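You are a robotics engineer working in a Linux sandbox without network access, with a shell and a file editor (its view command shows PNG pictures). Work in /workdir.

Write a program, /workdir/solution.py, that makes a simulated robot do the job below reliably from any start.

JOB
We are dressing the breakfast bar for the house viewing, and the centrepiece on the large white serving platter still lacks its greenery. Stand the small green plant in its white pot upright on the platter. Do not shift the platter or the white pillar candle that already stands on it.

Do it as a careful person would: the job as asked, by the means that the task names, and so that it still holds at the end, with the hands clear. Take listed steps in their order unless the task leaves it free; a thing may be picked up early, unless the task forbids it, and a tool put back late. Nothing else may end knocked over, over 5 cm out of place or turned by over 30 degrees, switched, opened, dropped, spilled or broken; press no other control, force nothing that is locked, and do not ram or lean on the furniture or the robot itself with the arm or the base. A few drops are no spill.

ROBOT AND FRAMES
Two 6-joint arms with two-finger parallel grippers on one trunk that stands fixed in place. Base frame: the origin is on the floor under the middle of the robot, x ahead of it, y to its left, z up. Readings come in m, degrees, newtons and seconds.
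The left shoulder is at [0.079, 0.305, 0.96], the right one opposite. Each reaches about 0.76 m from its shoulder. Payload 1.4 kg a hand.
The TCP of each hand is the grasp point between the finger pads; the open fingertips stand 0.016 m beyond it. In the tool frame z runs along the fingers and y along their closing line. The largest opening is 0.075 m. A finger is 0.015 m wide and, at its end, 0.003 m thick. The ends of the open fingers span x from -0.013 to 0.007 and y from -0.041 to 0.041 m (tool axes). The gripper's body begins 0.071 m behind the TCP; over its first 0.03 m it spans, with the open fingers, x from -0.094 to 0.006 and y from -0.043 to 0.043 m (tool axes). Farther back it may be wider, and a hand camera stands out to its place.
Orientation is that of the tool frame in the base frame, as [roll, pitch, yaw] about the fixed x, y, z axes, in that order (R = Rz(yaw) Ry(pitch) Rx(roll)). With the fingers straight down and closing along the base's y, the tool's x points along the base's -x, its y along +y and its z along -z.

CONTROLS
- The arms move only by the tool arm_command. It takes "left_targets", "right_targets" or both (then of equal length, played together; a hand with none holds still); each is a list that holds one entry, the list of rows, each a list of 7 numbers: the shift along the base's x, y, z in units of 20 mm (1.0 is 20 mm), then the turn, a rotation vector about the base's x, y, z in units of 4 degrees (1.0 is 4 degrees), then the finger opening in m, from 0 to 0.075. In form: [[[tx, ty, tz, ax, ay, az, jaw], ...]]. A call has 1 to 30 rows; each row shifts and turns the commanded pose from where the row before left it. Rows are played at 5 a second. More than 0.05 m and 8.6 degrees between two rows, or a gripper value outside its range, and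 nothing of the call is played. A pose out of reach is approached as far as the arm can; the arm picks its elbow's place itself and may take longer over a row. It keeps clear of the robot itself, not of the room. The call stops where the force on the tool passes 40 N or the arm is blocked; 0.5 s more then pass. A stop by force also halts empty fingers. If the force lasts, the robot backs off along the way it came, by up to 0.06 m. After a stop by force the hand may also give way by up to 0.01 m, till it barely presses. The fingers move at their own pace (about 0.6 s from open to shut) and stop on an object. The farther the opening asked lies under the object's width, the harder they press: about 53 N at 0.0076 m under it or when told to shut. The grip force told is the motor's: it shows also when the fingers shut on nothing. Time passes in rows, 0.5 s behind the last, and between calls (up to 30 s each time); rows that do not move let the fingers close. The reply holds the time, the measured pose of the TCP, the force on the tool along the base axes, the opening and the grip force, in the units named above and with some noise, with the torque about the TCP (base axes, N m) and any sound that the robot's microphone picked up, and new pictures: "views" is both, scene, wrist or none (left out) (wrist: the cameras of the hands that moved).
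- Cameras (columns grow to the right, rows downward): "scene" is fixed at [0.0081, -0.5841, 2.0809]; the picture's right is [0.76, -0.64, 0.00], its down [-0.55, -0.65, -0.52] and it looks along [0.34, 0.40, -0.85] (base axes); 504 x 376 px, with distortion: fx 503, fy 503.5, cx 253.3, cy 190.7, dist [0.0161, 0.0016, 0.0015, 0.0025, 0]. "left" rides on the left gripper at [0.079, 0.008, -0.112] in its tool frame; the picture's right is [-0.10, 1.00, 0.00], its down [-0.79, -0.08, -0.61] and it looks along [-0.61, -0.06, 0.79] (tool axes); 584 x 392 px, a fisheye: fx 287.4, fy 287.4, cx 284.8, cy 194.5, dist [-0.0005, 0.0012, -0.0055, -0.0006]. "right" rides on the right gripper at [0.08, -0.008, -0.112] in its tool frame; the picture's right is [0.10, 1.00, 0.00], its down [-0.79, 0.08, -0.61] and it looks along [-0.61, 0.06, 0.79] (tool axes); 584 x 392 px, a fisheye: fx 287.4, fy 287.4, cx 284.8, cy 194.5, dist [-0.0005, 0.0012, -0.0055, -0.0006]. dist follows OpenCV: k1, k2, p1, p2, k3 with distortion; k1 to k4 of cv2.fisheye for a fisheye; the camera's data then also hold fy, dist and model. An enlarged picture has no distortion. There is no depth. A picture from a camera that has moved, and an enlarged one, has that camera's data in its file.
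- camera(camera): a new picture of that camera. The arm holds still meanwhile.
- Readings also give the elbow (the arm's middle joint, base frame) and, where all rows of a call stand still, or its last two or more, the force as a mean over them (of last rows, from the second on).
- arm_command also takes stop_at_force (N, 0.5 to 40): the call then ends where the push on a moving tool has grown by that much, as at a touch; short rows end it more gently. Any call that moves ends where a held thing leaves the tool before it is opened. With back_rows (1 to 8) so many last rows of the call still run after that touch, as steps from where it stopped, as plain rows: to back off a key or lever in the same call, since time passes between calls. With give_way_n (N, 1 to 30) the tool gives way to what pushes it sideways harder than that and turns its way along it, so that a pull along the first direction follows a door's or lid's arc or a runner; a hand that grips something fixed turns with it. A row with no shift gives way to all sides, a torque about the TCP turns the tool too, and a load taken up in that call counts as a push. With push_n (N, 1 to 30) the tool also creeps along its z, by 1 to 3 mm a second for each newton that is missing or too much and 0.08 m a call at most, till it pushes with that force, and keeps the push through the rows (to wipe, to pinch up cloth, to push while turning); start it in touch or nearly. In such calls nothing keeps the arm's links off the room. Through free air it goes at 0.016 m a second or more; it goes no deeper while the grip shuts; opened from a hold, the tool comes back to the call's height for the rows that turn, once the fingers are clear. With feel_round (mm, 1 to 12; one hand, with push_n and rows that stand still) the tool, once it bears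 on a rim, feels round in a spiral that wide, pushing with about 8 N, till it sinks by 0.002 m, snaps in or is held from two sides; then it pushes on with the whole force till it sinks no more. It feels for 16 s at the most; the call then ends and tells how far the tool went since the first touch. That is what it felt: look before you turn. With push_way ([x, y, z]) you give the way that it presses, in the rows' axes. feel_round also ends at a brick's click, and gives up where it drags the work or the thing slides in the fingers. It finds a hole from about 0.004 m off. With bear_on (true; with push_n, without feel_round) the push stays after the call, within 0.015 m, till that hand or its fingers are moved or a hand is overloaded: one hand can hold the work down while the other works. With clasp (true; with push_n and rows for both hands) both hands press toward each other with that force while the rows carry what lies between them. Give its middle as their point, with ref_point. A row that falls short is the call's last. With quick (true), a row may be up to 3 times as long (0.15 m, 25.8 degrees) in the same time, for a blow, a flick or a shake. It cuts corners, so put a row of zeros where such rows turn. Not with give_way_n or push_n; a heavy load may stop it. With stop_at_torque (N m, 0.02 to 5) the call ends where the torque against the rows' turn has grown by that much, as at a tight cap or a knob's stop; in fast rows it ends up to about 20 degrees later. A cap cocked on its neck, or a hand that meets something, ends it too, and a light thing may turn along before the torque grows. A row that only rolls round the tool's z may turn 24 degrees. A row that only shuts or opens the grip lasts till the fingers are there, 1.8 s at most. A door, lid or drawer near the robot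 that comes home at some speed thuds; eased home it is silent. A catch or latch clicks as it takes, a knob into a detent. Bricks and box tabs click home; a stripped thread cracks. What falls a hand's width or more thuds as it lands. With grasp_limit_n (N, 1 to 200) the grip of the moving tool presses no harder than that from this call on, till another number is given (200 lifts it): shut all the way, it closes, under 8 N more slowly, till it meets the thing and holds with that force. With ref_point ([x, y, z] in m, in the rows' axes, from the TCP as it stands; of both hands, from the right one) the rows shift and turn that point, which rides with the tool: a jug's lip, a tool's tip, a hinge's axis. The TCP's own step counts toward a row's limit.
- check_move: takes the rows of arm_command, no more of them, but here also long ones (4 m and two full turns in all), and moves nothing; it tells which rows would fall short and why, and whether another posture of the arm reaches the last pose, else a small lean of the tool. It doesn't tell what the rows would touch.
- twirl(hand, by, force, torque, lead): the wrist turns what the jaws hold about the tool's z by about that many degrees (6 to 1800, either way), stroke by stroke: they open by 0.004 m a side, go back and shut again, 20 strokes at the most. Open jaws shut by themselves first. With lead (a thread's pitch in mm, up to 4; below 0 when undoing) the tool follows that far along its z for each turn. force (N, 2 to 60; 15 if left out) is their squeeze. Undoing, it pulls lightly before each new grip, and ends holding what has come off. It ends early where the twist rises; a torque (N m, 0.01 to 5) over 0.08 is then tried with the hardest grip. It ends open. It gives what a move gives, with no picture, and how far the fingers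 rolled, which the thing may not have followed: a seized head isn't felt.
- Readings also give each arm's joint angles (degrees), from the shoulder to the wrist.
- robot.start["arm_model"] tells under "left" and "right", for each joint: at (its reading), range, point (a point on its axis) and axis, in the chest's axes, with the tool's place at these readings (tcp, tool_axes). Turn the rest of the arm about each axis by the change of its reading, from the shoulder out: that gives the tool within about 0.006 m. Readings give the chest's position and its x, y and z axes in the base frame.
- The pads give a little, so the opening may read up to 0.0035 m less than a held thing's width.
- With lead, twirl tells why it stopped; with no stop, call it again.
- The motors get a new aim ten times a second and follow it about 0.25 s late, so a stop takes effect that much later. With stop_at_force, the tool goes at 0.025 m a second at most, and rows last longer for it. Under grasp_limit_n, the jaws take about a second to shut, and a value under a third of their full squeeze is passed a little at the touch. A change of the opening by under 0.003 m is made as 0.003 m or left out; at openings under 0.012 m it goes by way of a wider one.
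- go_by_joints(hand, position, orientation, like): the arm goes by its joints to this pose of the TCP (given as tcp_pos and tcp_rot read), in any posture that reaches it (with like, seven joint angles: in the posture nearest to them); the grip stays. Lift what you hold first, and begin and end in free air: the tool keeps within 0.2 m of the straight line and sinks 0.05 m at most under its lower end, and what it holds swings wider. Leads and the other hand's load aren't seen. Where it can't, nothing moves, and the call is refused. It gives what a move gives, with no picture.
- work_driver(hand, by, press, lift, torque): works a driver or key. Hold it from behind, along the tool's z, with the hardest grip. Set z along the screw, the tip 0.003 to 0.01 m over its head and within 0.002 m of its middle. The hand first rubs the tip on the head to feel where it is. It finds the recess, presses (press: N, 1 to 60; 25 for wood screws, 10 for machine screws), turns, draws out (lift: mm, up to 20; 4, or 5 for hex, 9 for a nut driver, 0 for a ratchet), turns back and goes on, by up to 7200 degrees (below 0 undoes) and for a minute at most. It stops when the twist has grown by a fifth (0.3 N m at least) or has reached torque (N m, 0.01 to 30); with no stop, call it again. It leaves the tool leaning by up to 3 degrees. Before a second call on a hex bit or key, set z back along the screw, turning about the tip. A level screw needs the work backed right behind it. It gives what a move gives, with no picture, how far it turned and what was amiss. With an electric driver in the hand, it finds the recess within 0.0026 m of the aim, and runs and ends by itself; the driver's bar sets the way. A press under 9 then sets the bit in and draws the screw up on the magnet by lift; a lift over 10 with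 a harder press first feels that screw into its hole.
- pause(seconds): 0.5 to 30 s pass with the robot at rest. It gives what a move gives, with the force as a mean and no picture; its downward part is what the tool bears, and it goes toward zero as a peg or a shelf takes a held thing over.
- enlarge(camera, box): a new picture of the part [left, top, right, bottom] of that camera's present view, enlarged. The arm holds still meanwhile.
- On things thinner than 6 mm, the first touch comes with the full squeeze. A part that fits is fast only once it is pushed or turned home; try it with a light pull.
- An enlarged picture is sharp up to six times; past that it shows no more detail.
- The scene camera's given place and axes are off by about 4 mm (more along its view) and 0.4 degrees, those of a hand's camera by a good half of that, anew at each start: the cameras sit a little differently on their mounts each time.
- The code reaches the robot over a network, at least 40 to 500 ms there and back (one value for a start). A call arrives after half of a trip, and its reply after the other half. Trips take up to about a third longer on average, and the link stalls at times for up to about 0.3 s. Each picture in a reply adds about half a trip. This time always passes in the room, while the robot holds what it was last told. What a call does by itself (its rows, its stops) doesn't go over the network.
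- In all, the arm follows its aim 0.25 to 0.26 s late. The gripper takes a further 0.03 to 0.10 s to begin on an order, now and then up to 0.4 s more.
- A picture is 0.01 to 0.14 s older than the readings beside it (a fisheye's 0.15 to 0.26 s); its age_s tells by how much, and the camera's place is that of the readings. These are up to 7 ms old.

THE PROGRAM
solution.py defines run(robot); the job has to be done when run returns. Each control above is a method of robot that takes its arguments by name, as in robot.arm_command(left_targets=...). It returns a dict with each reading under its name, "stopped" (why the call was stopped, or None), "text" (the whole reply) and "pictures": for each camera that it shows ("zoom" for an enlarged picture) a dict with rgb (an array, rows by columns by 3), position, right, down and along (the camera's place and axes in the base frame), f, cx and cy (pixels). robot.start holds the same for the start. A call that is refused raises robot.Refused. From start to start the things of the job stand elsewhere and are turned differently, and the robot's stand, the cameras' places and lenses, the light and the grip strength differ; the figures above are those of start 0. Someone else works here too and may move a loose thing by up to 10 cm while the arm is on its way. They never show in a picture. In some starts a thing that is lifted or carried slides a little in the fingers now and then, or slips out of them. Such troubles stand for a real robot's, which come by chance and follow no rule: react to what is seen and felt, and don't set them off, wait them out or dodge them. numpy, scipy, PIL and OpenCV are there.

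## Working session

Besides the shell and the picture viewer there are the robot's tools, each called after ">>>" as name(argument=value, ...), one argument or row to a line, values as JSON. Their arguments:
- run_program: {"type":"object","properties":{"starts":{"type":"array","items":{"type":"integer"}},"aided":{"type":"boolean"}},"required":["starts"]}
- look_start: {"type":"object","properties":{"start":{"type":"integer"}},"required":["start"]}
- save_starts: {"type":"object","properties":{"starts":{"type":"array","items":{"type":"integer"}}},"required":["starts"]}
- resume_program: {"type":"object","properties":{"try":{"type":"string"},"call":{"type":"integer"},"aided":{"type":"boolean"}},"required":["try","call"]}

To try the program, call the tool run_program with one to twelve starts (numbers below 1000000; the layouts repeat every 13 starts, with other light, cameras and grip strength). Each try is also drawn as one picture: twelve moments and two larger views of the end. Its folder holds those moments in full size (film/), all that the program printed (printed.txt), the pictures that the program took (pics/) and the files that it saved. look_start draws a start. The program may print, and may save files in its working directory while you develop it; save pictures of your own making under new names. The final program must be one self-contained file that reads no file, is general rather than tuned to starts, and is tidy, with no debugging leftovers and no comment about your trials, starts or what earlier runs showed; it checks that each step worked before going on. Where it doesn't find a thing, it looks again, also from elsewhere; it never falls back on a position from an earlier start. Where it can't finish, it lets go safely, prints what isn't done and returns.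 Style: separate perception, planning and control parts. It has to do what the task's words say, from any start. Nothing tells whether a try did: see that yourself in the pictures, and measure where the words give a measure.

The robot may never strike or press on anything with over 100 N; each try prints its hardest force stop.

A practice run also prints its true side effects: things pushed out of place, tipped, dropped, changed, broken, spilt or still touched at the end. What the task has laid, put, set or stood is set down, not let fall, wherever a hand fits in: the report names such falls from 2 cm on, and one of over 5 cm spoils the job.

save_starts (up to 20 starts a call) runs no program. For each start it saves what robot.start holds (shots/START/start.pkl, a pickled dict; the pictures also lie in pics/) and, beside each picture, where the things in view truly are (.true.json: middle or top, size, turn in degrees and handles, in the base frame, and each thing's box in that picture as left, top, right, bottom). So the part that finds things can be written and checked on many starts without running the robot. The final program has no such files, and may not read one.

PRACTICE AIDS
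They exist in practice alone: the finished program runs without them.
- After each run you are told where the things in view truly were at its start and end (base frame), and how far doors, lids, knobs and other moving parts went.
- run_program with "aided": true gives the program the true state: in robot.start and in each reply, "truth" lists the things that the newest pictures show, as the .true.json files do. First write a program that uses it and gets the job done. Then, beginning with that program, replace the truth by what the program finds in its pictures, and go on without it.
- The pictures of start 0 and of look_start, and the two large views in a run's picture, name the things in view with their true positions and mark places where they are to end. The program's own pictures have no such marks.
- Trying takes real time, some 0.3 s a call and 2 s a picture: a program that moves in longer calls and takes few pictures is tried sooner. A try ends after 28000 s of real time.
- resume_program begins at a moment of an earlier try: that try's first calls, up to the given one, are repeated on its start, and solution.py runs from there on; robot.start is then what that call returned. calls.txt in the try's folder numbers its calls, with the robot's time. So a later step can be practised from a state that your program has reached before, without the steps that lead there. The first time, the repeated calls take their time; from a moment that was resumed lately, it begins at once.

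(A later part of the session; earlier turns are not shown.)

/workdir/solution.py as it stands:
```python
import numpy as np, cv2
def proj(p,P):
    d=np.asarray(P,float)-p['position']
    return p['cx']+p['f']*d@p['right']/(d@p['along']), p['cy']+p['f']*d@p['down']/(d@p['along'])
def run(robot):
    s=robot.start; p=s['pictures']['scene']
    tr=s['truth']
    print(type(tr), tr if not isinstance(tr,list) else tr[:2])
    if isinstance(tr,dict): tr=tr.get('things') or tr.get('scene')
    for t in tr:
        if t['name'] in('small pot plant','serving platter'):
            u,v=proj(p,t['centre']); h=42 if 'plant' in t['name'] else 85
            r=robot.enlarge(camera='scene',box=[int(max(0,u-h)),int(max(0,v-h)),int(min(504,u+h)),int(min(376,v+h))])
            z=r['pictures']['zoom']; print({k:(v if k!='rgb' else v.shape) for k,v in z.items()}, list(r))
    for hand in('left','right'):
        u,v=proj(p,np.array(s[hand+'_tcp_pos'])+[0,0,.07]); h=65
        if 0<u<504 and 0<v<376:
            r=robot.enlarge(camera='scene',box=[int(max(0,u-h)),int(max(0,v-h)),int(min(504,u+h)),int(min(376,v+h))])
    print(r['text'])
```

>>> run_program(
  starts=[3,10],
  aided=true,
)

```text
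start 3: the program ran to its end; ended at 2 s after 3 calls; force stops 0; side effects: none; picture: runs/003_start3/film.png
truly, at the start (base frame, m): small pot plant middle [0.443, 0.053, 0.955], turned -173.0 degrees; serving platter middle [0.57, -0.22, 0.912], turned -90.0 degrees; pillar candle middle [0.57, -0.268, 0.964], turned -90.0 degrees; coaster middle [0.66, 0.26, 0.903], turned -90.0 degrees; teaspoon middle [0.715, 0.41, 0.907], turned -82.0 degrees; tealight middle [0.66, 0.14, 0.908], turned -90.0 degrees
truly, at the end (base frame, m): small pot plant middle [0.443, 0.053, 0.955], turned -173.0 degrees; serving platter middle [0.57, -0.22, 0.912], turned -90.0 degrees; pillar candle middle [0.57, -0.268, 0.964], turned -90.0 degrees; coaster middle [0.66, 0.26, 0.903], turned -90.0 degrees; teaspoon middle [0.715, 0.41, 0.907], turned -82.0 degrees; tealight middle [0.66, 0.14, 0.908], turned -90.0 degrees
<class 'list'> [{'name': 'small pot plant', 'centre': [0.443, 0.053, 0.955], 'size': [0.102, 0.092, 0.11], 'yaw': -173.0, 'tilt': 0, 'foot_top_z': [0.9, 1.01]}, {'name': 'serving platter', 'centre': [0.57, -0.22, 0.912], 'size': [0.27, 0.27, 0.024], 'yaw': -90.0, 'tilt': 0, 'foot_top_z': [0.9, 0.924]}]
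{'position': array([1.1853, 0.3167, 1.5035]), 'right': array([-0.5228,  0.8525,  0.    ]), 'down': array([ 0.3869,  0.2373, -0.8911]), 'along': array([-0.7596, -0.4658, -0.4539]), 'f': 2258.7, 'cx': -140.5, 'cy': -144.3, 'age_s': 0.112, 'rgb': (376, 504, 3)} ['stopped', 'text', '4.49 times; it has an f, cx and cy of its own', 'truth', 'pictures']
{'position': array([1.1853, 0.3167, 1.5035]), 'right': array([-0.5228,  0.8525,  0.    ]), 'down': array([ 0.3869,  0.2373, -0.8911]), 'along': array([-0.7596, -0.4658, -0.4539]), 'f': 1117.5, 'cx': 408.3, 'cy': 6.0, 'age_s': 0.087, 'rgb': (376, 504, 3)} ['stopped', 'text', '2.22 times; it has an f, cx and cy of its own', 'truth', 'pictures']
2.90 times; it has an f, cx and cy of its own

start 10: the program ran to its end; ended at 2 s after 3 calls; force stops 0; side effects: none; picture: runs/003_start10/film.png
truly, at the start (base frame, m): small pot plant middle [0.433, 0.135, 0.955], turned 95.0 degrees; serving platter middle [0.57, -0.12, 0.912], turned -90.0 degrees; pillar candle middle [0.57, -0.168, 0.964], turned -90.0 degrees; coaster middle [0.66, 0.36, 0.903], turned -90.0 degrees; tealight middle [0.66, 0.24, 0.908], turned -90.0 degrees; bar cupboard right door middle [0.388, 0.244, 0.492], turned to 0.0 degrees (shut 0.0, open 92.0); teaspoon middle [0.715, 0.51, 0.907], turned -82.0 degrees
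truly, at the end (base frame, m): small pot plant middle [0.433, 0.135, 0.955], turned 95.0 degrees; serving platter middle [0.57, -0.12, 0.912], turned -90.0 degrees; pillar candle middle [0.57, -0.168, 0.964], turned -90.0 degrees; coaster middle [0.66, 0.36, 0.903], turned -90.0 degrees; tealight middle [0.66, 0.24, 0.908], turned -90.0 degrees; bar cupboard right door middle [0.388, 0.244, 0.492], turned to 0.0 degrees (shut 0.0, open 92.0); teaspoon middle [0.715, 0.51, 0.907], turned -82.0 degrees
truly, parts that move: bar cupboard right door turns from 0 (shut) to 92 (open) degrees: 0 at the start, 0 to 0 on the way, 0 at the end
<class 'list'> [{'name': 'small pot plant', 'centre': [0.433, 0.135, 0.955], 'size': [0.102, 0.092, 0.11], 'yaw': 95.0, 'tilt': 0, 'foot_top_z': [0.9, 1.01]}, {'name': 'serving platter', 'centre': [0.57, -0.12, 0.912], 'size': [0.27, 0.27, 0.024], 'yaw': -90.0, 'tilt': 0, 'foot_top_z': [0.9, 0.924]}]
{'position': array([ 0.5067, -0.7517,  1.5548]), 'right': array([0.9988, 0.0489, 0.    ]), 'down': array([ 0.0288, -0.5884, -0.8081]), 'along': array([-0.0395,  0.8071, -0.5891]), 'f': 2248.6, 'cx': 316.3, 'cy': 272.1, 'age_s': 0.027, 'rgb': (376, 504, 3)} ['stopped', 'text', '4.49 times; it has an f, cx and cy of its own', 'truth', 'pictures']
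{'position': array([ 0.5067, -0.7517,  1.5548]), 'right': array([0.9988, 0.0489, 0.    ]), 'down': array([ 0.0288, -0.5884, -0.8081]), 'along': array([-0.0395,  0.8071, -0.5891]), 'f': 1114.1, 'cx': 135.3, 'cy': 1.5, 'age_s': 0.024, 'rgb': (376, 504, 3)} ['stopped', 'text', '2.22 times; it has an f, cx and cy of its own', 'truth', 'pictures']
2.90 times; it has an f, cx and cy of its own
```

```bash
cd /workdir; cat > dev/tile.py <<'E'
import sys,numpy as np,cv2
out=sys.argv[1]; n=int(sys.argv[2]); fs=sys.argv[3:]
ims=[cv2.imread(f) for f in fs]
H=max(i.shape[0] for i in ims); W=max(i.shape[1] for i in ims)
o=[]
for f,i in zip(fs,ims):
    c=np.zeros((H,W,3),np.uint8); c[:i.shape[0],:i.shape[1]]=i
    cv2.putText(c,'/'.join(f.replace('/pics','').split('/')[-2:]),(5,14),0,0.45,(0,255,255),1); o.append(c)
while len(o)%n: o.append(o[0]*0)
cv2.imwrite(out,np.vstack([np.hstack(o[i:i+n]) for i in range(0,len(o),n)]))
E
python3 dev/tile.py dev/t.png 3 runs/003_start3/pics/*zoom.png runs/003_start10/pics/*zoom.png
```

```text
(no output)
```

View /workdir/dev/t.png

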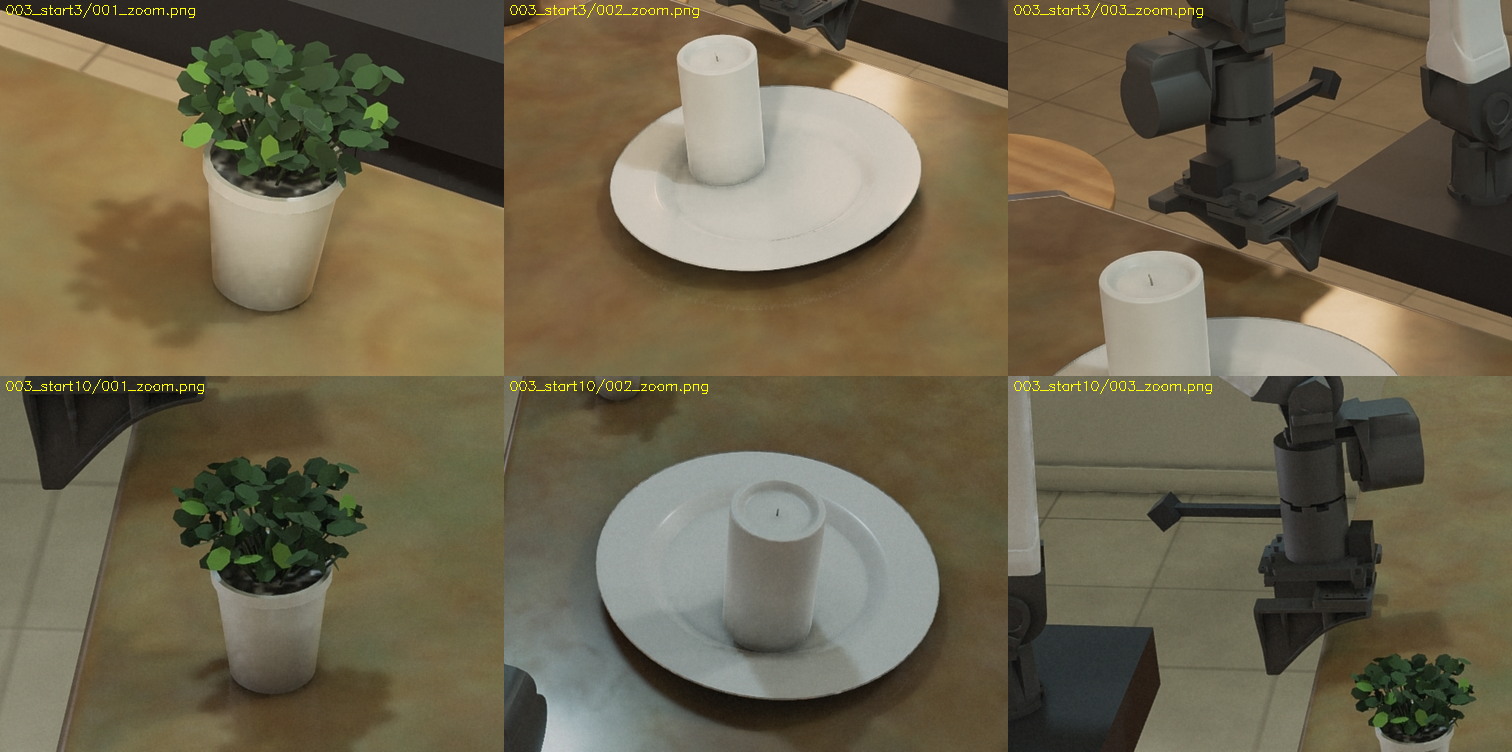

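```bash
cd /workdir; cat > dev/util.py <<'E'
import json,numpy as np,cv2
def load(f):
    p=json.load(open(f.replace('.png','.json')))
    for k in('position','right','down','along'): p[k]=np.array(p[k])
    p['rgb']=cv2.imread(f)[:,:,::-1].copy()
    return p
def proj(p,P):
    P=np.asarray(P,float); d=P-p['position']
    x,y,z=d@p['right'],d@p['down'],d@p['along']
    k=p.get('dist')
    if p.get('model')=='fisheye':
        r=np.hypot(x,y)+1e-12; t=np.arctan2(r,z); t2=t*t
        td=t*(1+t2*(k[0]+t2*(k[1]+t2*(k[2]+t2*k[3])))); a,b=x/r*td,y/r*td
    else:
        a,b=x/z,y/z
        if k is not None:
            r2=a*a+b*b; g=1+r2*(k[0]+r2*(k[1]+r2*k[4]))
            a,b=a*g+2*k[2]*a*b+k[3]*(r2+2*a*a), b*g+k[2]*(r2+2*b*b)+2*k[3]*a*b
    return np.stack([p['cx']+p['f']*a,p['cy']+p.get('fy',p['f'])*b],-1)
def circ(c,r,n=72):
    a=np.linspace(0,2*np.pi,n,endpoint=False)
    return np.array(c)+r*np.stack([np.cos(a),np.sin(a),0*a],-1)
def ray(p,u,v):
    a=(u-p['cx'])/p['f']; b=(v-p['cy'])/p.get('fy',p['f'])
    if p.get('model')=='fisheye':
        t=np.hypot(a,b); d=np.sin(t)/t*(a*p['right']+b*p['down'])+np.cos(t)*p['along']
    else: d=a*p['right']+b*p['down']+p['along']
    return d/np.linalg.norm(d)
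def hit(p,u,v,z):
    d=ray(p,u,v); return p['position']+d*(z-p['position'][2])/d[2]
E
cat > dev/meas.py <<'E'
from util import *
out=[]
for f,c in(('runs/003_start3/pics/001_zoom.png',(262,285)),('runs/003_start10/pics/001_zoom.png',(272,292))):
    p=load(f); P=hit(p,*c,0.9); print(P)
    im=cv2.resize(p['rgb'][:,:,::-1],None,fx=3,fy=3,interpolation=cv2.INTER_CUBIC)
    for z,r in((0,.0215),(.054,.0275),(.061,.029)):
        for q in proj(p,circ(P+[0,0,z],r)): cv2.circle(im,(int(q[0]*3+1),int(q[1]*3+1)),1,(0,0,255),-1)
    out.append(im[60:1020,450:1250])
cv2.imwrite('dev/t.png',np.hstack(out))
E
PYTHONPATH=dev python3 dev/meas.py
```

```text
Traceback (most recent call last):
  File "/workdir/dev/meas.py", line 1, in <module>
    from util import *
  File "/workdir/dev/util.py", line 1, in <module>
    import json,numpy as np,cv2
ModuleNotFoundError: No module named 'cv2'
```

View /workdir/dev/t.png

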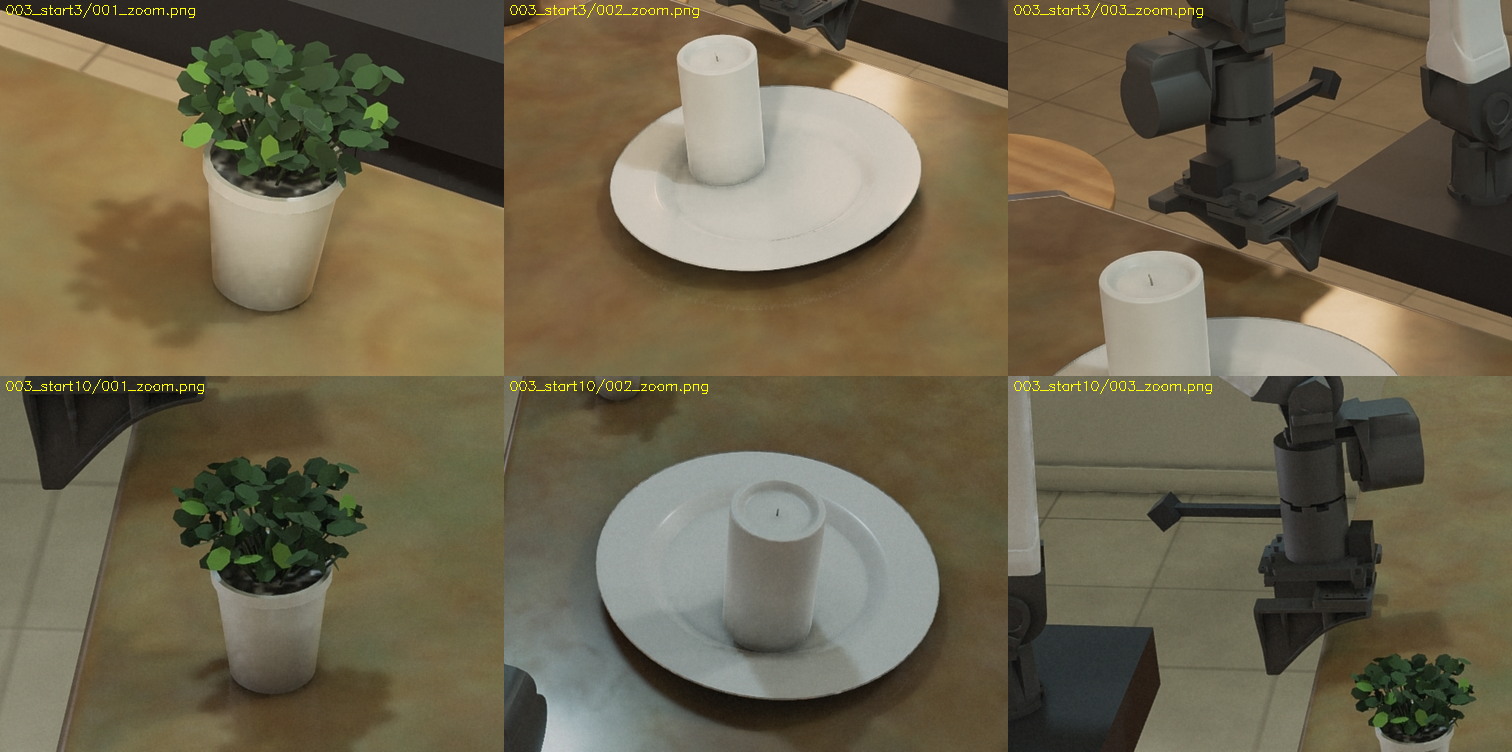

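```bash
cd /workdir; python3 dev/meas.py; python3 -c "
import cv2,scipy,numpy;print(cv2.__version__,scipy.__version__,numpy.__version__)
try:
    import matplotlib; print('mpl')
except Exception as e: print(e)"
```

```text
[0.43078658 0.05644228 0.9       ]
[0.44199152 0.12787578 0.9       ]
4.12.0 1.16.1 2.3.5
No module named 'matplotlib'
```

View /workdir/dev/t.png

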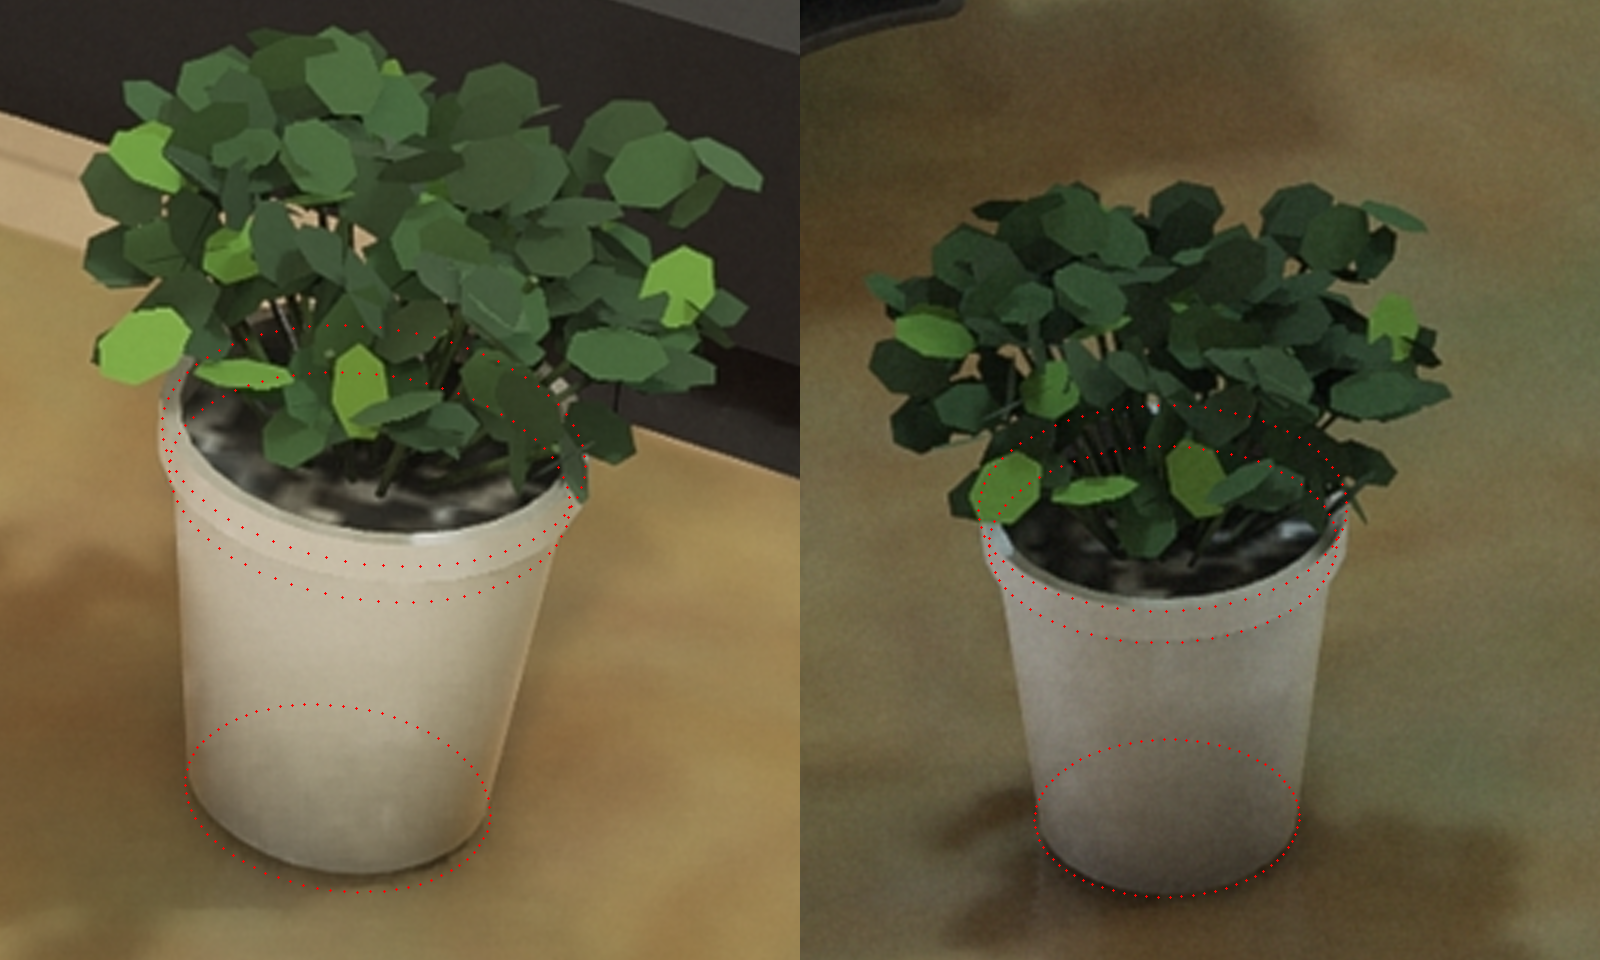

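```bash
cd /workdir; cat > dev/base.py <<'E'
import numpy as np, cv2
from scipy.spatial.transform import Rotation as Rot
def toolR(pitch,head):
    p,h=np.radians(pitch),np.radians(head)
    z=np.array([np.cos(p)*np.cos(h),np.cos(p)*np.sin(h),-np.sin(p)]); y=np.array([-np.sin(h),np.cos(h),0])
    return np.stack([np.cross(y,z),y,z],1)
def sproj(p,P):
    d=np.asarray(P,float)-p['position']
    return p['cx']+p['f']*d@p['right']/(d@p['along']), p['cy']+p['f']*d@p['down']/(d@p['along'])
class Arm:
    def __init__(s,robot,hand):
        s.r=robot; s.h=hand; s.read(robot.start); s.cp=s.p.copy(); s.cR=s.R.copy(); s.jaw=0.075
    def read(s,r):
        s.last=r; s.p=np.array(r[s.h+'_tcp_pos']); s.R=Rot.from_euler('xyz',r[s.h+'_tcp_rot'],degrees=True).as_matrix()
    def move(s,p=None,R=None,jaw=None,step=0.025,astep=6,hold=1,tag='',**kw):
        p=s.cp if p is None else np.array(p,float); R=s.cR if R is None else R
        if jaw is not None: s.jaw=jaw
        d=p-s.cp; w=Rot.from_matrix(R@s.cR.T).as_rotvec(degrees=True)
        n=int(min(30-hold,max(1,np.ceil(np.linalg.norm(d)/step),np.ceil(np.linalg.norm(w)/astep))))
        rows=[[*(d/n/0.02),*(w/n/4),s.jaw]]*n+[[0]*6+[s.jaw]]*hold
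        rows=[[float(x) for x in r] for r in rows]
        r=s.r.arm_command(**{s.h+'_targets':[rows]},**kw); s.read(r); s.cp=p; s.cR=R
        print(tag,'t',r['clock'],'cmd',p.round(4),'err mm',((s.p-p)*1000).round(1),'rot',Rot.from_matrix(s.R@R.T).as_rotvec(degrees=True).round(1),'F',r[s.h+'_force'],'gap',r[s.h+'_finger_gap'],r[s.h+'_grasp_force'],'q',r[s.h+'_joint angles'],'STOP',r['stopped'])
        if r['stopped']: print(r['text']); s.cp=s.p.copy(); s.cR=s.R.copy()
        return r
def zoom(robot,P,h=45):
    p=robot.start['pictures']['scene']; u,v=sproj(p,P)
    return robot.enlarge(camera='scene',box=[int(max(0,u-h*1.34)),int(max(0,v-h)),int(min(504,u+h*1.34)),int(min(376,v+h))])
def thing(r,name):
    for t in r.get('truth',[]):
        if name in t['name']: return t
E
cat > dev/exp1.py <<'E'
def run(robot):
    s=robot.start
    P=np.array(thing(s,'plant')['centre']); C=np.array(thing(s,'platter')['centre'])
    hand='left' if C[1]>-0.2 else 'right'
    a=Arm(robot,hand); B=np.array([0.06,0.3 if hand=='left' else -0.3])
    h=np.degrees(np.arctan2(P[1]-B[1],P[0]-B[0])); f=np.array([np.cos(np.radians(h)),np.sin(np.radians(h)),0])
    a.move([a.p[0],a.p[1],1.1],tag='up')
    G=np.array([P[0],P[1],0.94]); R=toolR(38,h)
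    a.move(G-0.12*f+[0,0,0.16],R,views='both',tag='above')
    a.move(G-0.12*f+[0,0,0.05],R,views='both',tag='mid')
    r=a.move(G-0.10*f+[0,0,0.01],R,views='both',tag='pre'); print(thing(r,'plant')); print(r['text'])
    zoom(robot,G-0.08*f,65)
    P=np.array(thing(r,'plant')['centre']);G=np.array([P[0],P[1],0.94])
    for d in(0.06,0.04,0.02,0.01,0.0):
        r=a.move(G-d*f-(a.p-a.cp)*[0,0,1],R,step=0.01,views='wrist',tag=f'in {d}'); print(thing(r,'plant'))
    zoom(robot,G-0.03*f,55)
    r=a.move(jaw=0.0,views='wrist',hold=4,tag='close',grasp_limit_n=20); print(thing(r,'plant'))
    zoom(robot,G-0.03*f,55)
    r=a.move(a.cp+[0,0,0.04],step=0.01,views='wrist',hold=3,tag='lift'); print(thing(r,'plant'))
    zoom(robot,G-0.03*f+[0,0,0.03],55)
    r=a.move(a.cp-[0,0,0.04],step=0.01,views='wrist',hold=3,tag='down'); print(thing(r,'plant'))
    r=a.move(jaw=0.075,views='wrist',hold=4,tag='open'); print(thing(r,'plant'))
    r=a.move(a.cp-0.1*f,step=0.01,views='wrist',tag='back'); print(thing(r,'plant'))
E
cat dev/base.py dev/exp1.py > solution.py
```

```text
(no output)
```

>>> run_program(
  starts=[10,3],
  aided=true,
)

```text
start 10: the program ran to its end; ended at 38 s after 18 calls; force stops 1, the hardest at 40 N; side effects: pot plant tipped; picture: runs/004_start10/film.png
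truly, at the start (base frame, m): small pot plant middle [0.433, 0.135, 0.955], turned 95.0 degrees; serving platter middle [0.57, -0.12, 0.912], turned -90.0 degrees; pillar candle middle [0.57, -0.168, 0.964], turned -90.0 degrees; coaster middle [0.66, 0.36, 0.903], turned -90.0 degrees; tealight middle [0.66, 0.24, 0.908], turned -90.0 degrees; bar cupboard right door middle [0.388, 0.244, 0.492], turned to 0.0 degrees (shut 0.0, open 92.0); teaspoon middle [0.715, 0.51, 0.907], turned -82.0 degrees
truly, at the end (base frame, m): small pot plant middle [0.461, 0.228, 0.931], turned 147.0 degrees; serving platter middle [0.57, -0.12, 0.912], turned -90.0 degrees; pillar candle middle [0.57, -0.168, 0.964], turned -90.0 degrees; tealight middle [0.66, 0.24, 0.908], turned -90.0 degrees; coaster middle [0.66, 0.36, 0.903], turned -90.0 degrees
truly, parts that move: bar cupboard right door turns from 0 (shut) to 92 (open) degrees: 0 at the start, 0 to 0 on the way, 0 at the end
rr mm [-4.5  2.1 -3.2] rot [0.4 1.1 0.1] F [-3.7, 0.2, -0.6] gap 0.0751 0.1 q [23.8, -6.3, 0.0, 132.4, 3.0, 89.9, 0.1] STOP None
{'name': 'small pot plant', 'centre': [0.461, 0.228, 0.931], 'size': [0.102, 0.092, 0.11], 'yaw': 146.0, 'tilt': 72, 'foot_top_z': [0.849, 1.013]}
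in 0.01 t 17.0 cmd [0.4239 0.139  0.9432] err mm [-5.1  1.7 -3.1] rot [0.4 1.1 0. ] F [-3.7, 1.2, -0.7] gap 0.0751 0.1 q [23.9, -4.0, 0.0, 130.5, 2.7, 89.9, 0.1] STOP None
{'name': 'small pot plant', 'centre': [0.461, 0.228, 0.931], 'size': [0.102, 0.092, 0.11], 'yaw': 146.0, 'tilt': 72, 'foot_top_z': [0.849, 1.013]}
in 0.0 t 18.6 cmd [0.433  0.135  0.9431] err mm [-5.   2.  -2.9] rot [0.3 1.1 0. ] F [-3.8, 1.7, -1.0] gap 0.0751 0.0 q [23.8, -1.9, 0.0, 128.5, 2.6, 89.9, 0.1] STOP None
{'name': 'small pot plant', 'centre': [0.461, 0.228, 0.931], 'size': [0.102, 0.092, 0.11], 'yaw': 147.0, 'tilt': 72, 'foot_top_z': [0.849, 1.013]}
close t 25.8 cmd [0.433  0.135  0.9431] err mm [-2.2  0.5 -1.2] rot [ 0.1  0.7 -0.1] F [-2.1, 1.2, -0.2] gap 0.0 0.1 q [23.8, -1.5, 0.0, 128.0, 2.2, 89.7, 0.1] STOP None
{'name': 'small pot plant', 'centre': [0.461, 0.228, 0.931], 'size': [0.102, 0.092, 0.11], 'yaw': 147.0, 'tilt': 72, 'foot_top_z': [0.849, 1.013]}
lift t 28.8 cmd [0.433  0.135  0.9831] err mm [-1.8  0.6 -6.9] rot [ 0.3  1.3 -0. ] F [-0.1, 0.4, -2.1] gap 0.0 0.0 q [23.7, -3.6, 0.0, 121.4, 11.5, 89.7, 0.1] STOP None
{'name': 'small pot plant', 'centre': [0.461, 0.228, 0.931], 'size': [0.102, 0.092, 0.11], 'yaw': 147.0, 'tilt': 72, 'foot_top_z': [0.849, 1.013]}
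down t 31.8 cmd [0.433  0.135  0.9431] err mm [-1.2 -0.3  5. ] rot [-0.1  0.5 -0.2] F [0.5, -0.6, 1.7] gap 0.0 0.1 q [23.8, -2.0, 0.0, 127.2, 3.2, 89.7, 0.1] STOP None
{'name': 'small pot plant', 'centre': [0.461, 0.228, 0.931], 'size': [0.102, 0.092, 0.11], 'yaw': 147.0, 'tilt': 72, 'foot_top_z': [0.849, 1.013]}
open t 34.2 cmd [0.433  0.135  0.9431] err mm [-1.4 -0.4  3.7] rot [-0.3  0.3 -0.2] F [-0.3, -0.1, 1.9] gap 0.0751 0.2 q [23.8, -2.0, 0.0, 127.6, 2.5, 89.6, 0.1] STOP None
{'name': 'small pot plant', 'centre': [0.461, 0.228, 0.931], 'size': [0.102, 0.092, 0.11], 'yaw': 147.0, 'tilt': 72, 'foot_top_z': [0.849, 1.013]}
back t 37.4 cmd [0.3415 0.1755 0.9431] err mm [ 1.6 -1.2  1.7] rot [-0.4  0.1 -0.2] F [3.6, -1.4, 0.5] gap 0.0751 0.0 q [23.7, -25.9, 0.0, 145.8, 8.0, 89.5, 0.1] STOP None
{'name': 'small pot plant', 'centre': [0.461, 0.228, 0.931], 'size': [0.102, 0.092, 0.11], 'yaw': 147.0, 'tilt': 72, 'foot_top_z': [0.849, 1.013]}

start 3: the program ran to its end; ended at 36 s after 18 calls; force stops 1, the hardest at 40 N; side effects: pot plant tipped; picture: runs/004_start3/film.png
truly, at the start (base frame, m): small pot plant middle [0.443, 0.053, 0.955], turned -173.0 degrees; serving platter middle [0.57, -0.22, 0.912], turned -90.0 degrees; pillar candle middle [0.57, -0.268, 0.964], turned -90.0 degrees; coaster middle [0.66, 0.26, 0.903], turned -90.0 degrees; teaspoon middle [0.715, 0.41, 0.907], turned -82.0 degrees; tealight middle [0.66, 0.14, 0.908], turned -90.0 degrees
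truly, at the end (base frame, m): small pot plant middle [0.405, 0.148, 0.931], turned 140.0 degrees; serving platter middle [0.57, -0.22, 0.912], turned -90.0 degrees; pillar candle middle [0.57, -0.268, 0.964], turned -90.0 degrees; tealight middle [0.66, 0.14, 0.908], turned -90.0 degrees; coaster middle [0.66, 0.26, 0.903], turned -90.0 degrees; teaspoon middle [0.715, 0.41, 0.907], turned -82.0 degrees
None
{'name': 'small pot plant', 'centre': [0.454, 0.071, 0.955], 'size': [0.102, 0.092, 0.11], 'yaw': -167.0, 'tilt': 1, 'foot_top_z': [0.899, 1.011]}
lift t 26.8 cmd [0.443  0.053  0.9778] err mm [-2.8 -0.6 -9.5] rot [-0.9  1.1  0.1] F [-2.1, -3.3, -2.0] gap 0.0317 0.0 q [42.8, 20.8, 0.0, 94.8, 13.7, 90.0, 0.0] STOP stopped in row 7 (right hand): the held thing left the tool; the commanded pose is now the measured one
clock: 26.8
left_tcp_pos: [0.2937, 0.3773, 0.8846]
left_tcp_rot: [179.5, 0.4, -179.9]
left_force: [-0.2, -0.1, 0.3]
left_mean force: [0.04, 0.06, -0.08]
left_ft_torque: [0.03, 0.0, -0.01]
left_finger_gap: 0.075
left_grasp_force: 0.1
left_joint angles: [-15.4, 7.2, 0.0, 119.0, 53.2, 90.4, -15.3]
left_elbow: [0.1109, 0.3138, 1.2219]
right_tcp_pos: [0.4402, 0.0524, 0.9683]
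right_tcp_rot: [179.9, 50.6, -137.3]
right_force: [-2.1, -3.3, -2.0]
right_mean force: [0.69, 0.52, -2.18]
right_ft_torque: [0.04, -0.11, 0.03]
right_finger_gap: 0.0317
right_grasp_force: 0.0
right_joint angles: [42.8, 20.8, 0.0, 94.8, 13.7, 90.0, 0.0]
right_elbow: [0.1429, -0.2228, 1.2071]
right joints allow a turn about the tool's z of: [120.0, -120.0]
chest position: [-0.0001, 0.0002, 0.96]
chest axes: [[1.0, 0.0, 0.0], [0.0, 1.0, 0.0], [0.0, 0.0, 1.0]]
stops so far: 1, the hardest at 40 N
stopped in row 7 (right hand): the held thing left the tool; the commanded pose is now the measured one
{'name': 'small pot plant', 'centre': [0.413, 0.129, 0.931], 'size': [0.102, 0.092, 0.11], 'yaw': 148.0, 'tilt': 72, 'foot_top_z': [0.849, 1.013]}
down t 29.9 cmd [0.4402 0.0524 0.9283] err mm [ 0.5 -0.6  7.6] rot [ 0.5 -0.5 -0.1] F [-0.4, 0.4, 1.0] gap 0.0 39.6 q [42.7, 22.4, 0.0, 100.7, 5.6, 90.0, 0.1] STOP None
{'name': 'small pot plant', 'centre': [0.413, 0.129, 0.931], 'size': [0.102, 0.092, 0.11], 'yaw': 148.0, 'tilt': 72, 'foot_top_z': [0.849, 1.013]}
open t 32.3 cmd [0.4402 0.0524 0.9283] err mm [ 1.  -0.7  5.7] rot [ 0.2 -0.5 -0.3] F [-0.4, -0.7, 0.3] gap 0.0745 0.1 q [42.7, 22.6, 0.0, 100.7, 5.6, 90.1, 0.1] STOP None
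{'name': 'small pot plant', 'centre': [0.405, 0.148, 0.931], 'size': [0.102, 0.092, 0.11], 'yaw': 140.0, 'tilt': 72, 'foot_top_z': [0.849, 1.013]}
back t 35.7 cmd [ 0.3667 -0.0154  0.9283] err mm [ 0.8 -1.  -1.8] rot [-0.4  0.3 -0.1] F [3.4, 2.3, 0.5] gap 0.0745 0.0 q [42.7, 3.2, 0.0, 126.1, 0.5, 90.0, 0.0] STOP None
{'name': 'small pot plant', 'centre': [0.405, 0.148, 0.931], 'size': [0.102, 0.092, 0.11], 'yaw': 140.0, 'tilt': 72, 'foot_top_z': [0.849, 1.013]}
```

```bash
cd /workdir; for s in 10 3; do grep -E "^(up|above|mid|pre|in |close|lift|\{|stopped)" runs/004_start$s/printed.txt | cut -c1-330 | head -24; echo; done; ls runs/004_start10/pics/*.png;  python3 dev/tile.py dev/t.png 3 $(ls runs/004_start10/pics/*.png | sed -n 4,12p); python3 dev/tile.py dev/t2.png 3 $(ls runs/004_start3/pics/*.png | sed -n 7,21p | grep -v scene | head -12)
```

```text
up t 2.1 cmd [0.2923 0.3762 1.1   ] err mm [ -0.6   0.3 -66.5] rot [-0.  -0.2  0.2] F [-5.5, -2.0, -4.0] gap 0.0751 0.0 q [-15.7, 4.0, 0.0, 88.2, 87.6, 89.6, -16.0] STOP None
above t 5.1 cmd [0.3233 0.1835 1.1   ] err mm [  0.    0.1 -67.7] rot [ 0.1 -0.1 -0.1] F [0.9, -0.7, 0.8] gap 0.0751 0.0 q [23.9, -33.2, 0.0, 129.2, 32.0, 90.1, -0.1] STOP None
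mid t 7.4 cmd [0.3233 0.1835 0.99  ] err mm [  1.5  -2.7 -66. ] rot [-0.  -0.5 -0.2] F [-0.6, 0.9, 2.6] gap 0.0751 0.0 q [24.5, -29.8, 0.0, 153.0, 4.3, 90.5, 0.1] STOP None
pre t 9.0 cmd [0.3415 0.1755 0.95  ] err mm [ -3.8   0.8 -39.6] rot [-0.3 -2.3  0. ] F [-2.0, 0.3, 0.8] gap 0.0751 0.0 q [24.7, -24.8, 0.0, 155.2, -4.6, 91.1, 0.0] STOP stopped in row 3 (left hand): the force on the tool passed its limit at 40 N (the readings are from after the stop); the commanded pose is now the measured one
stopped in row 3 (left hand): the force on the tool passed its limit at 40 N (the readings are from after the stop); the commanded pose is now the measured one
{'name': 'small pot plant', 'centre': [0.433, 0.135, 0.955], 'size': [0.102, 0.092, 0.11], 'yaw': 95.0, 'tilt': 0, 'foot_top_z': [0.9, 1.01]}
stopped in row 3 (left hand): the force on the tool passed its limit at 40 N (the readings are from after the stop); the commanded pose is now the measured one
in 0.06 t 11.9 cmd [0.3781 0.1593 0.94  ] err mm [-2.8  0.3 -1.1] rot [0.2 0.1 0. ] F [-2.9, 0.9, -1.9] gap 0.0751 0.0 q [24.1, -15.6, 0.0, 140.8, 3.0, 90.3, 0.1] STOP None
{'name': 'small pot plant', 'centre': [0.461, 0.228, 0.931], 'size': [0.102, 0.092, 0.11], 'yaw': 146.0, 'tilt': 72, 'foot_top_z': [0.849, 1.013]}
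in 0.04 t 13.7 cmd [0.3964 0.1512 0.9411] err mm [-5.2  1.9 -3.5] rot [ 0.3  1.1 -0.1] F [-3.1, 0.4, -0.5] gap 0.0751 0.0 q [23.9, -10.8, 0.0, 137.0, 3.0, 90.0, 0.1] STOP None
{'name': 'small pot plant', 'centre': [0.461, 0.228, 0.931], 'size': [0.102, 0.092, 0.11], 'yaw': 146.0, 'tilt': 72, 'foot_top_z': [0.849, 1.013]}
in 0.02 t 15.5 cmd [0.4147 0.1431 0.9435] err mm [-4.5  2.1 -3.2] rot [0.4 1.1 0.1] F [-3.7, 0.2, -0.6] gap 0.0751 0.1 q [23.8, -6.3, 0.0, 132.4, 3.0, 89.9, 0.1] STOP None
{'name': 'small pot plant', 'centre': [0.461, 0.228, 0.931], 'size': [0.102, 0.092, 0.11], 'yaw': 146.0, 'tilt': 72, 'foot_top_z': [0.849, 1.013]}
in 0.01 t 17.0 cmd [0.4239 0.139  0.9432] err mm [-5.1  1.7 -3.1] rot [0.4 1.1 0. ] F [-3.7, 1.2, -0.7] gap 0.0751 0.1 q [23.9, -4.0, 0.0, 130.5, 2.7, 89.9, 0.1] STOP None
{'name': 'small pot plant', 'centre': [0.461, 0.228, 0.931], 'size': [0.102, 0.092, 0.11], 'yaw': 146.0, 'tilt': 72, 'foot_top_z': [0.849, 1.013]}
in 0.0 t 18.6 cmd [0.433  0.135  0.9431] err mm [-5.   2.  -2.9] rot [0.3 1.1 0. ] F [-3.8, 1.7, -1.0] gap 0.0751 0.0 q [23.8, -1.9, 0.0, 128.5, 2.6, 89.9, 0.1] STOP None
{'name': 'small pot plant', 'centre': [0.461, 0.228, 0.931], 'size': [0.102, 0.092, 0.11], 'yaw': 147.0, 'tilt': 72, 'foot_top_z': [0.849, 1.013]}
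close t 25.8 cmd [0.433  0.135  0.9431] err mm [-2.2  0.5 -1.2] rot [ 0.1  0.7 -0.1] F [-2.1, 1.2, -0.2] gap 0.0 0.1 q [23.8, -1.5, 0.0, 128.0, 2.2, 89.7, 0.1] STOP None
{'name': 'small pot plant', 'centre': [0.461, 0.228, 0.931], 'size': [0.102, 0.092, 0.11], 'yaw': 147.0, 'tilt': 72, 'foot_top_z': [0.849, 1.013]}
lift t 28.8 cmd [0.433  0.135  0.9831] err mm [-1.8  0.6 -6.9] rot [ 0.3  1.3 -0. ] F [-0.1, 0.4, -2.1] gap 0.0 0.0 q [23.7, -3.6, 0.0, 121.4, 11.5, 89.7, 0.1] STOP None
{'name': 'small pot plant', 'centre': [0.461, 0.228, 0.931], 'size': [0.102, 0.092, 0.11], 'yaw': 147.0, 'tilt': 72, 'foot_top_z': [0.849, 1.013]}
{'name': 'small pot plant', 'centre': [0.461, 0.228, 0.931], 'size': [0.102, 0.092, 0.11], 'yaw': 147.0, 'tilt': 72, 'foot_top_z': [0.849, 1.013]}
{'name': 'small pot plant', 'centre': [0.461, 0.228, 0.931], 'size': [0.102, 0.092, 0.11], 'yaw': 147.0, 'tilt': 72, 'foot_top_z': [0.849, 1.013]}
{'name': 'small pot plant', 'centre': [0.461, 0.228, 0.931], 'size': [0.102, 0.092, 0.11], 'yaw': 147.0, 'tilt': 72, 'foot_top_z': [0.849, 1.013]}

up t 2.1 cmd [ 0.2918 -0.3777  1.1   ] err mm [  0.5   0.1 -66.9] rot [-0.1 -0.3 -0. ] F [-2.9, 0.9, -2.1] gap 0.075 0.1 q [-15.4, 4.0, 0.0, 88.2, 87.5, 90.3, -15.9] STOP None
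above t 6.1 cmd [ 0.3548 -0.0283  1.1   ] err mm [  0.6  -1.2 -63.2] rot [ 0.4 -0.  -0.3] F [2.9, 0.6, 3.2] gap 0.075 0.1 q [42.4, -7.6, 0.0, 112.1, 23.2, 89.8, 0.2] STOP None
mid t 8.5 cmd [ 0.3548 -0.0283  0.99  ] err mm [  0.8  -1.5 -62.8] rot [ 0.4 -0.2 -0.3] F [-0.2, 0.8, 2.6] gap 0.075 0.1 q [42.4, -1.6, 0.0, 132.5, -3.3, 90.0, 0.1] STOP None
pre t 10.2 cmd [ 0.3695 -0.0148  0.95  ] err mm [ -3.1  -4.4 -39.5] rot [ 1.  -1.1 -0.4] F [0.3, 0.5, -0.5] gap 0.075 0.0 q [42.6, 3.3, 0.0, 132.8, -9.6, 90.4, 0.2] STOP stopped in row 3 (right hand): the force on the tool passed its limit at 40 N (the readings are from after the stop); the commanded pose is now the measured one
stopped in row 3 (right hand): the force on the tool passed its limit at 40 N (the readings are from after the stop); the commanded pose is now the measured one
{'name': 'small pot plant', 'centre': [0.443, 0.053, 0.955], 'size': [0.102, 0.092, 0.11], 'yaw': -173.0, 'tilt': 0, 'foot_top_z': [0.9, 1.01]}
stopped in row 3 (right hand): the force on the tool passed its limit at 40 N (the readings are from after the stop); the commanded pose is now the measured one
in 0.06 t 13.3 cmd [0.3989 0.0123 0.94  ] err mm [-1.7 -1.4  0.9] rot [ 0.4 -0.5 -0.1] F [-1.9, -2.3, -0.8] gap 0.075 0.0 q [42.8, 9.2, 0.0, 117.6, 0.6, 90.2, 0.1] STOP None
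{'name': 'small pot plant', 'centre': [0.443, 0.053, 0.955], 'size': [0.102, 0.092, 0.11], 'yaw': -173.0, 'tilt': 0, 'foot_top_z': [0.9, 1.01]}
in 0.04 t 15.1 cmd [0.4136 0.0259 0.9391] err mm [-1.7 -1.6  0.5] rot [ 0.4 -0.4 -0.2] F [-3.1, -3.3, -1.2] gap 0.075 0.1 q [42.7, 13.4, 0.0, 112.7, 1.3, 90.2, 0.1] STOP None
{'name': 'small pot plant', 'centre': [0.443, 0.053, 0.955], 'size': [0.102, 0.092, 0.11], 'yaw': -173.0, 'tilt': 0, 'foot_top_z': [0.9, 1.01]}
in 0.02 t 16.9 cmd [0.4283 0.0394 0.9395] err mm [-2.2 -1.4  1.5] rot [ 0.4 -0.4 -0.2] F [-3.3, -3.0, -0.4] gap 0.075 0.0 q [42.8, 17.3, 0.0, 107.4, 2.7, 90.3, 0.2] STOP None
{'name': 'small pot plant', 'centre': [0.444, 0.057, 0.955], 'size': [0.102, 0.092, 0.11], 'yaw': -170.0, 'tilt': 1, 'foot_top_z': [0.9, 1.01]}
in 0.01 t 18.5 cmd [0.4356 0.0462 0.9385] err mm [-1.6 -1.7  2.2] rot [ 0.4 -0.5 -0.3] F [-3.7, -2.8, 0.5] gap 0.075 0.0 q [42.7, 19.4, 0.0, 104.6, 3.4, 90.3, 0.2] STOP None
{'name': 'small pot plant', 'centre': [0.446, 0.062, 0.955], 'size': [0.102, 0.092, 0.11], 'yaw': -165.0, 'tilt': 1, 'foot_top_z': [0.899, 1.012]}
in 0.0 t 20.1 cmd [0.443  0.053  0.9378] err mm [-1.5 -1.3  1.5] rot [ 0.4 -0.4 -0.3] F [-3.4, -2.0, -0.9] gap 0.075 0.1 q [42.7, 21.6, 0.0, 101.9, 3.9, 90.2, 0.2] STOP None
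{'name': 'small pot plant', 'centre': [0.453, 0.069, 0.955], 'size': [0.102, 0.092, 0.11], 'yaw': -165.0, 'tilt': 0, 'foot_top_z': [0.9, 1.01]}
close t 22.8 cmd [0.443  0.053  0.9378] err mm [-1.6 -1.1  1.7] rot [ 0.1 -0.1 -0.2] F [-3.1, -2.9, -0.8] gap 0.072 17.3 q [42.7, 21.8, 0.0, 101.2, 4.8, 90.1, 0.1] STOP None
{'name': 'small pot plant', 'centre': [0.454, 0.071, 0.955], 'size': [0.102, 0.092, 0.11], 'yaw': -167.0, 'tilt': 1, 'foot_top_z': [0.899, 1.011]}
lift t 26.8 cmd [0.443  0.053  0.9778] err mm [-2.8 -0.6 -9.5] rot [-0.9  1.1  0.1] F [-2.1, -3.3, -2.0] gap 0.0317 0.0 q [42.8, 20.8, 0.0, 94.8, 13.7, 90.0, 0.0] STOP stopped in row 7 (right hand): the held thing left the tool; the commanded pose is now the measured one
stopped in row 7 (right hand): the held thing left the tool; the commanded pose is now the measured one
{'name': 'small pot plant', 'centre': [0.413, 0.129, 0.931], 'size': [0.102, 0.092, 0.11], 'yaw': 148.0, 'tilt': 72, 'foot_top_z': [0.849, 1.013]}
{'name': 'small pot plant', 'centre': [0.413, 0.129, 0.931], 'size': [0.102, 0.092, 0.11], 'yaw': 148.0, 'tilt': 72, 'foot_top_z': [0.849, 1.013]}
{'name': 'small pot plant', 'centre': [0.405, 0.148, 0.931], 'size': [0.102, 0.092, 0.11], 'yaw': 140.0, 'tilt': 72, 'foot_top_z': [0.849, 1.013]}

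runs/004_start10/pics/000_left.png
runs/004_start10/pics/000_right.png
runs/004_start10/pics/000_scene.png
runs/004_start10/pics/002_left.png
runs/004_start10/pics/002_scene.png
runs/004_start10/pics/003_left.png
runs/004_start10/pics/003_scene.png
runs/004_start10/pics/004_left.png
runs/004_start10/pics/004_scene.png
runs/004_start10/pics/005_zoom.png
runs/004_start10/pics/006_left.png
runs/004_start10/pics/007_left.png
runs/004_start10/pics/008_left.png
runs/004_start10/pics/010_left.png
runs/004_start10/pics/011_left.png
runs/004_start10/pics/012_zoom.png
runs/004_start10/pics/013_left.png
runs/004_start10/pics/015_zoom.png
runs/004_start10/pics/016_left.png
runs/004_start10/pics/017_zoom.png
runs/004_start10/pics/018_left.png
runs/004_start10/pics/020_left.png
runs/004_start10/pics/021_left.png
```

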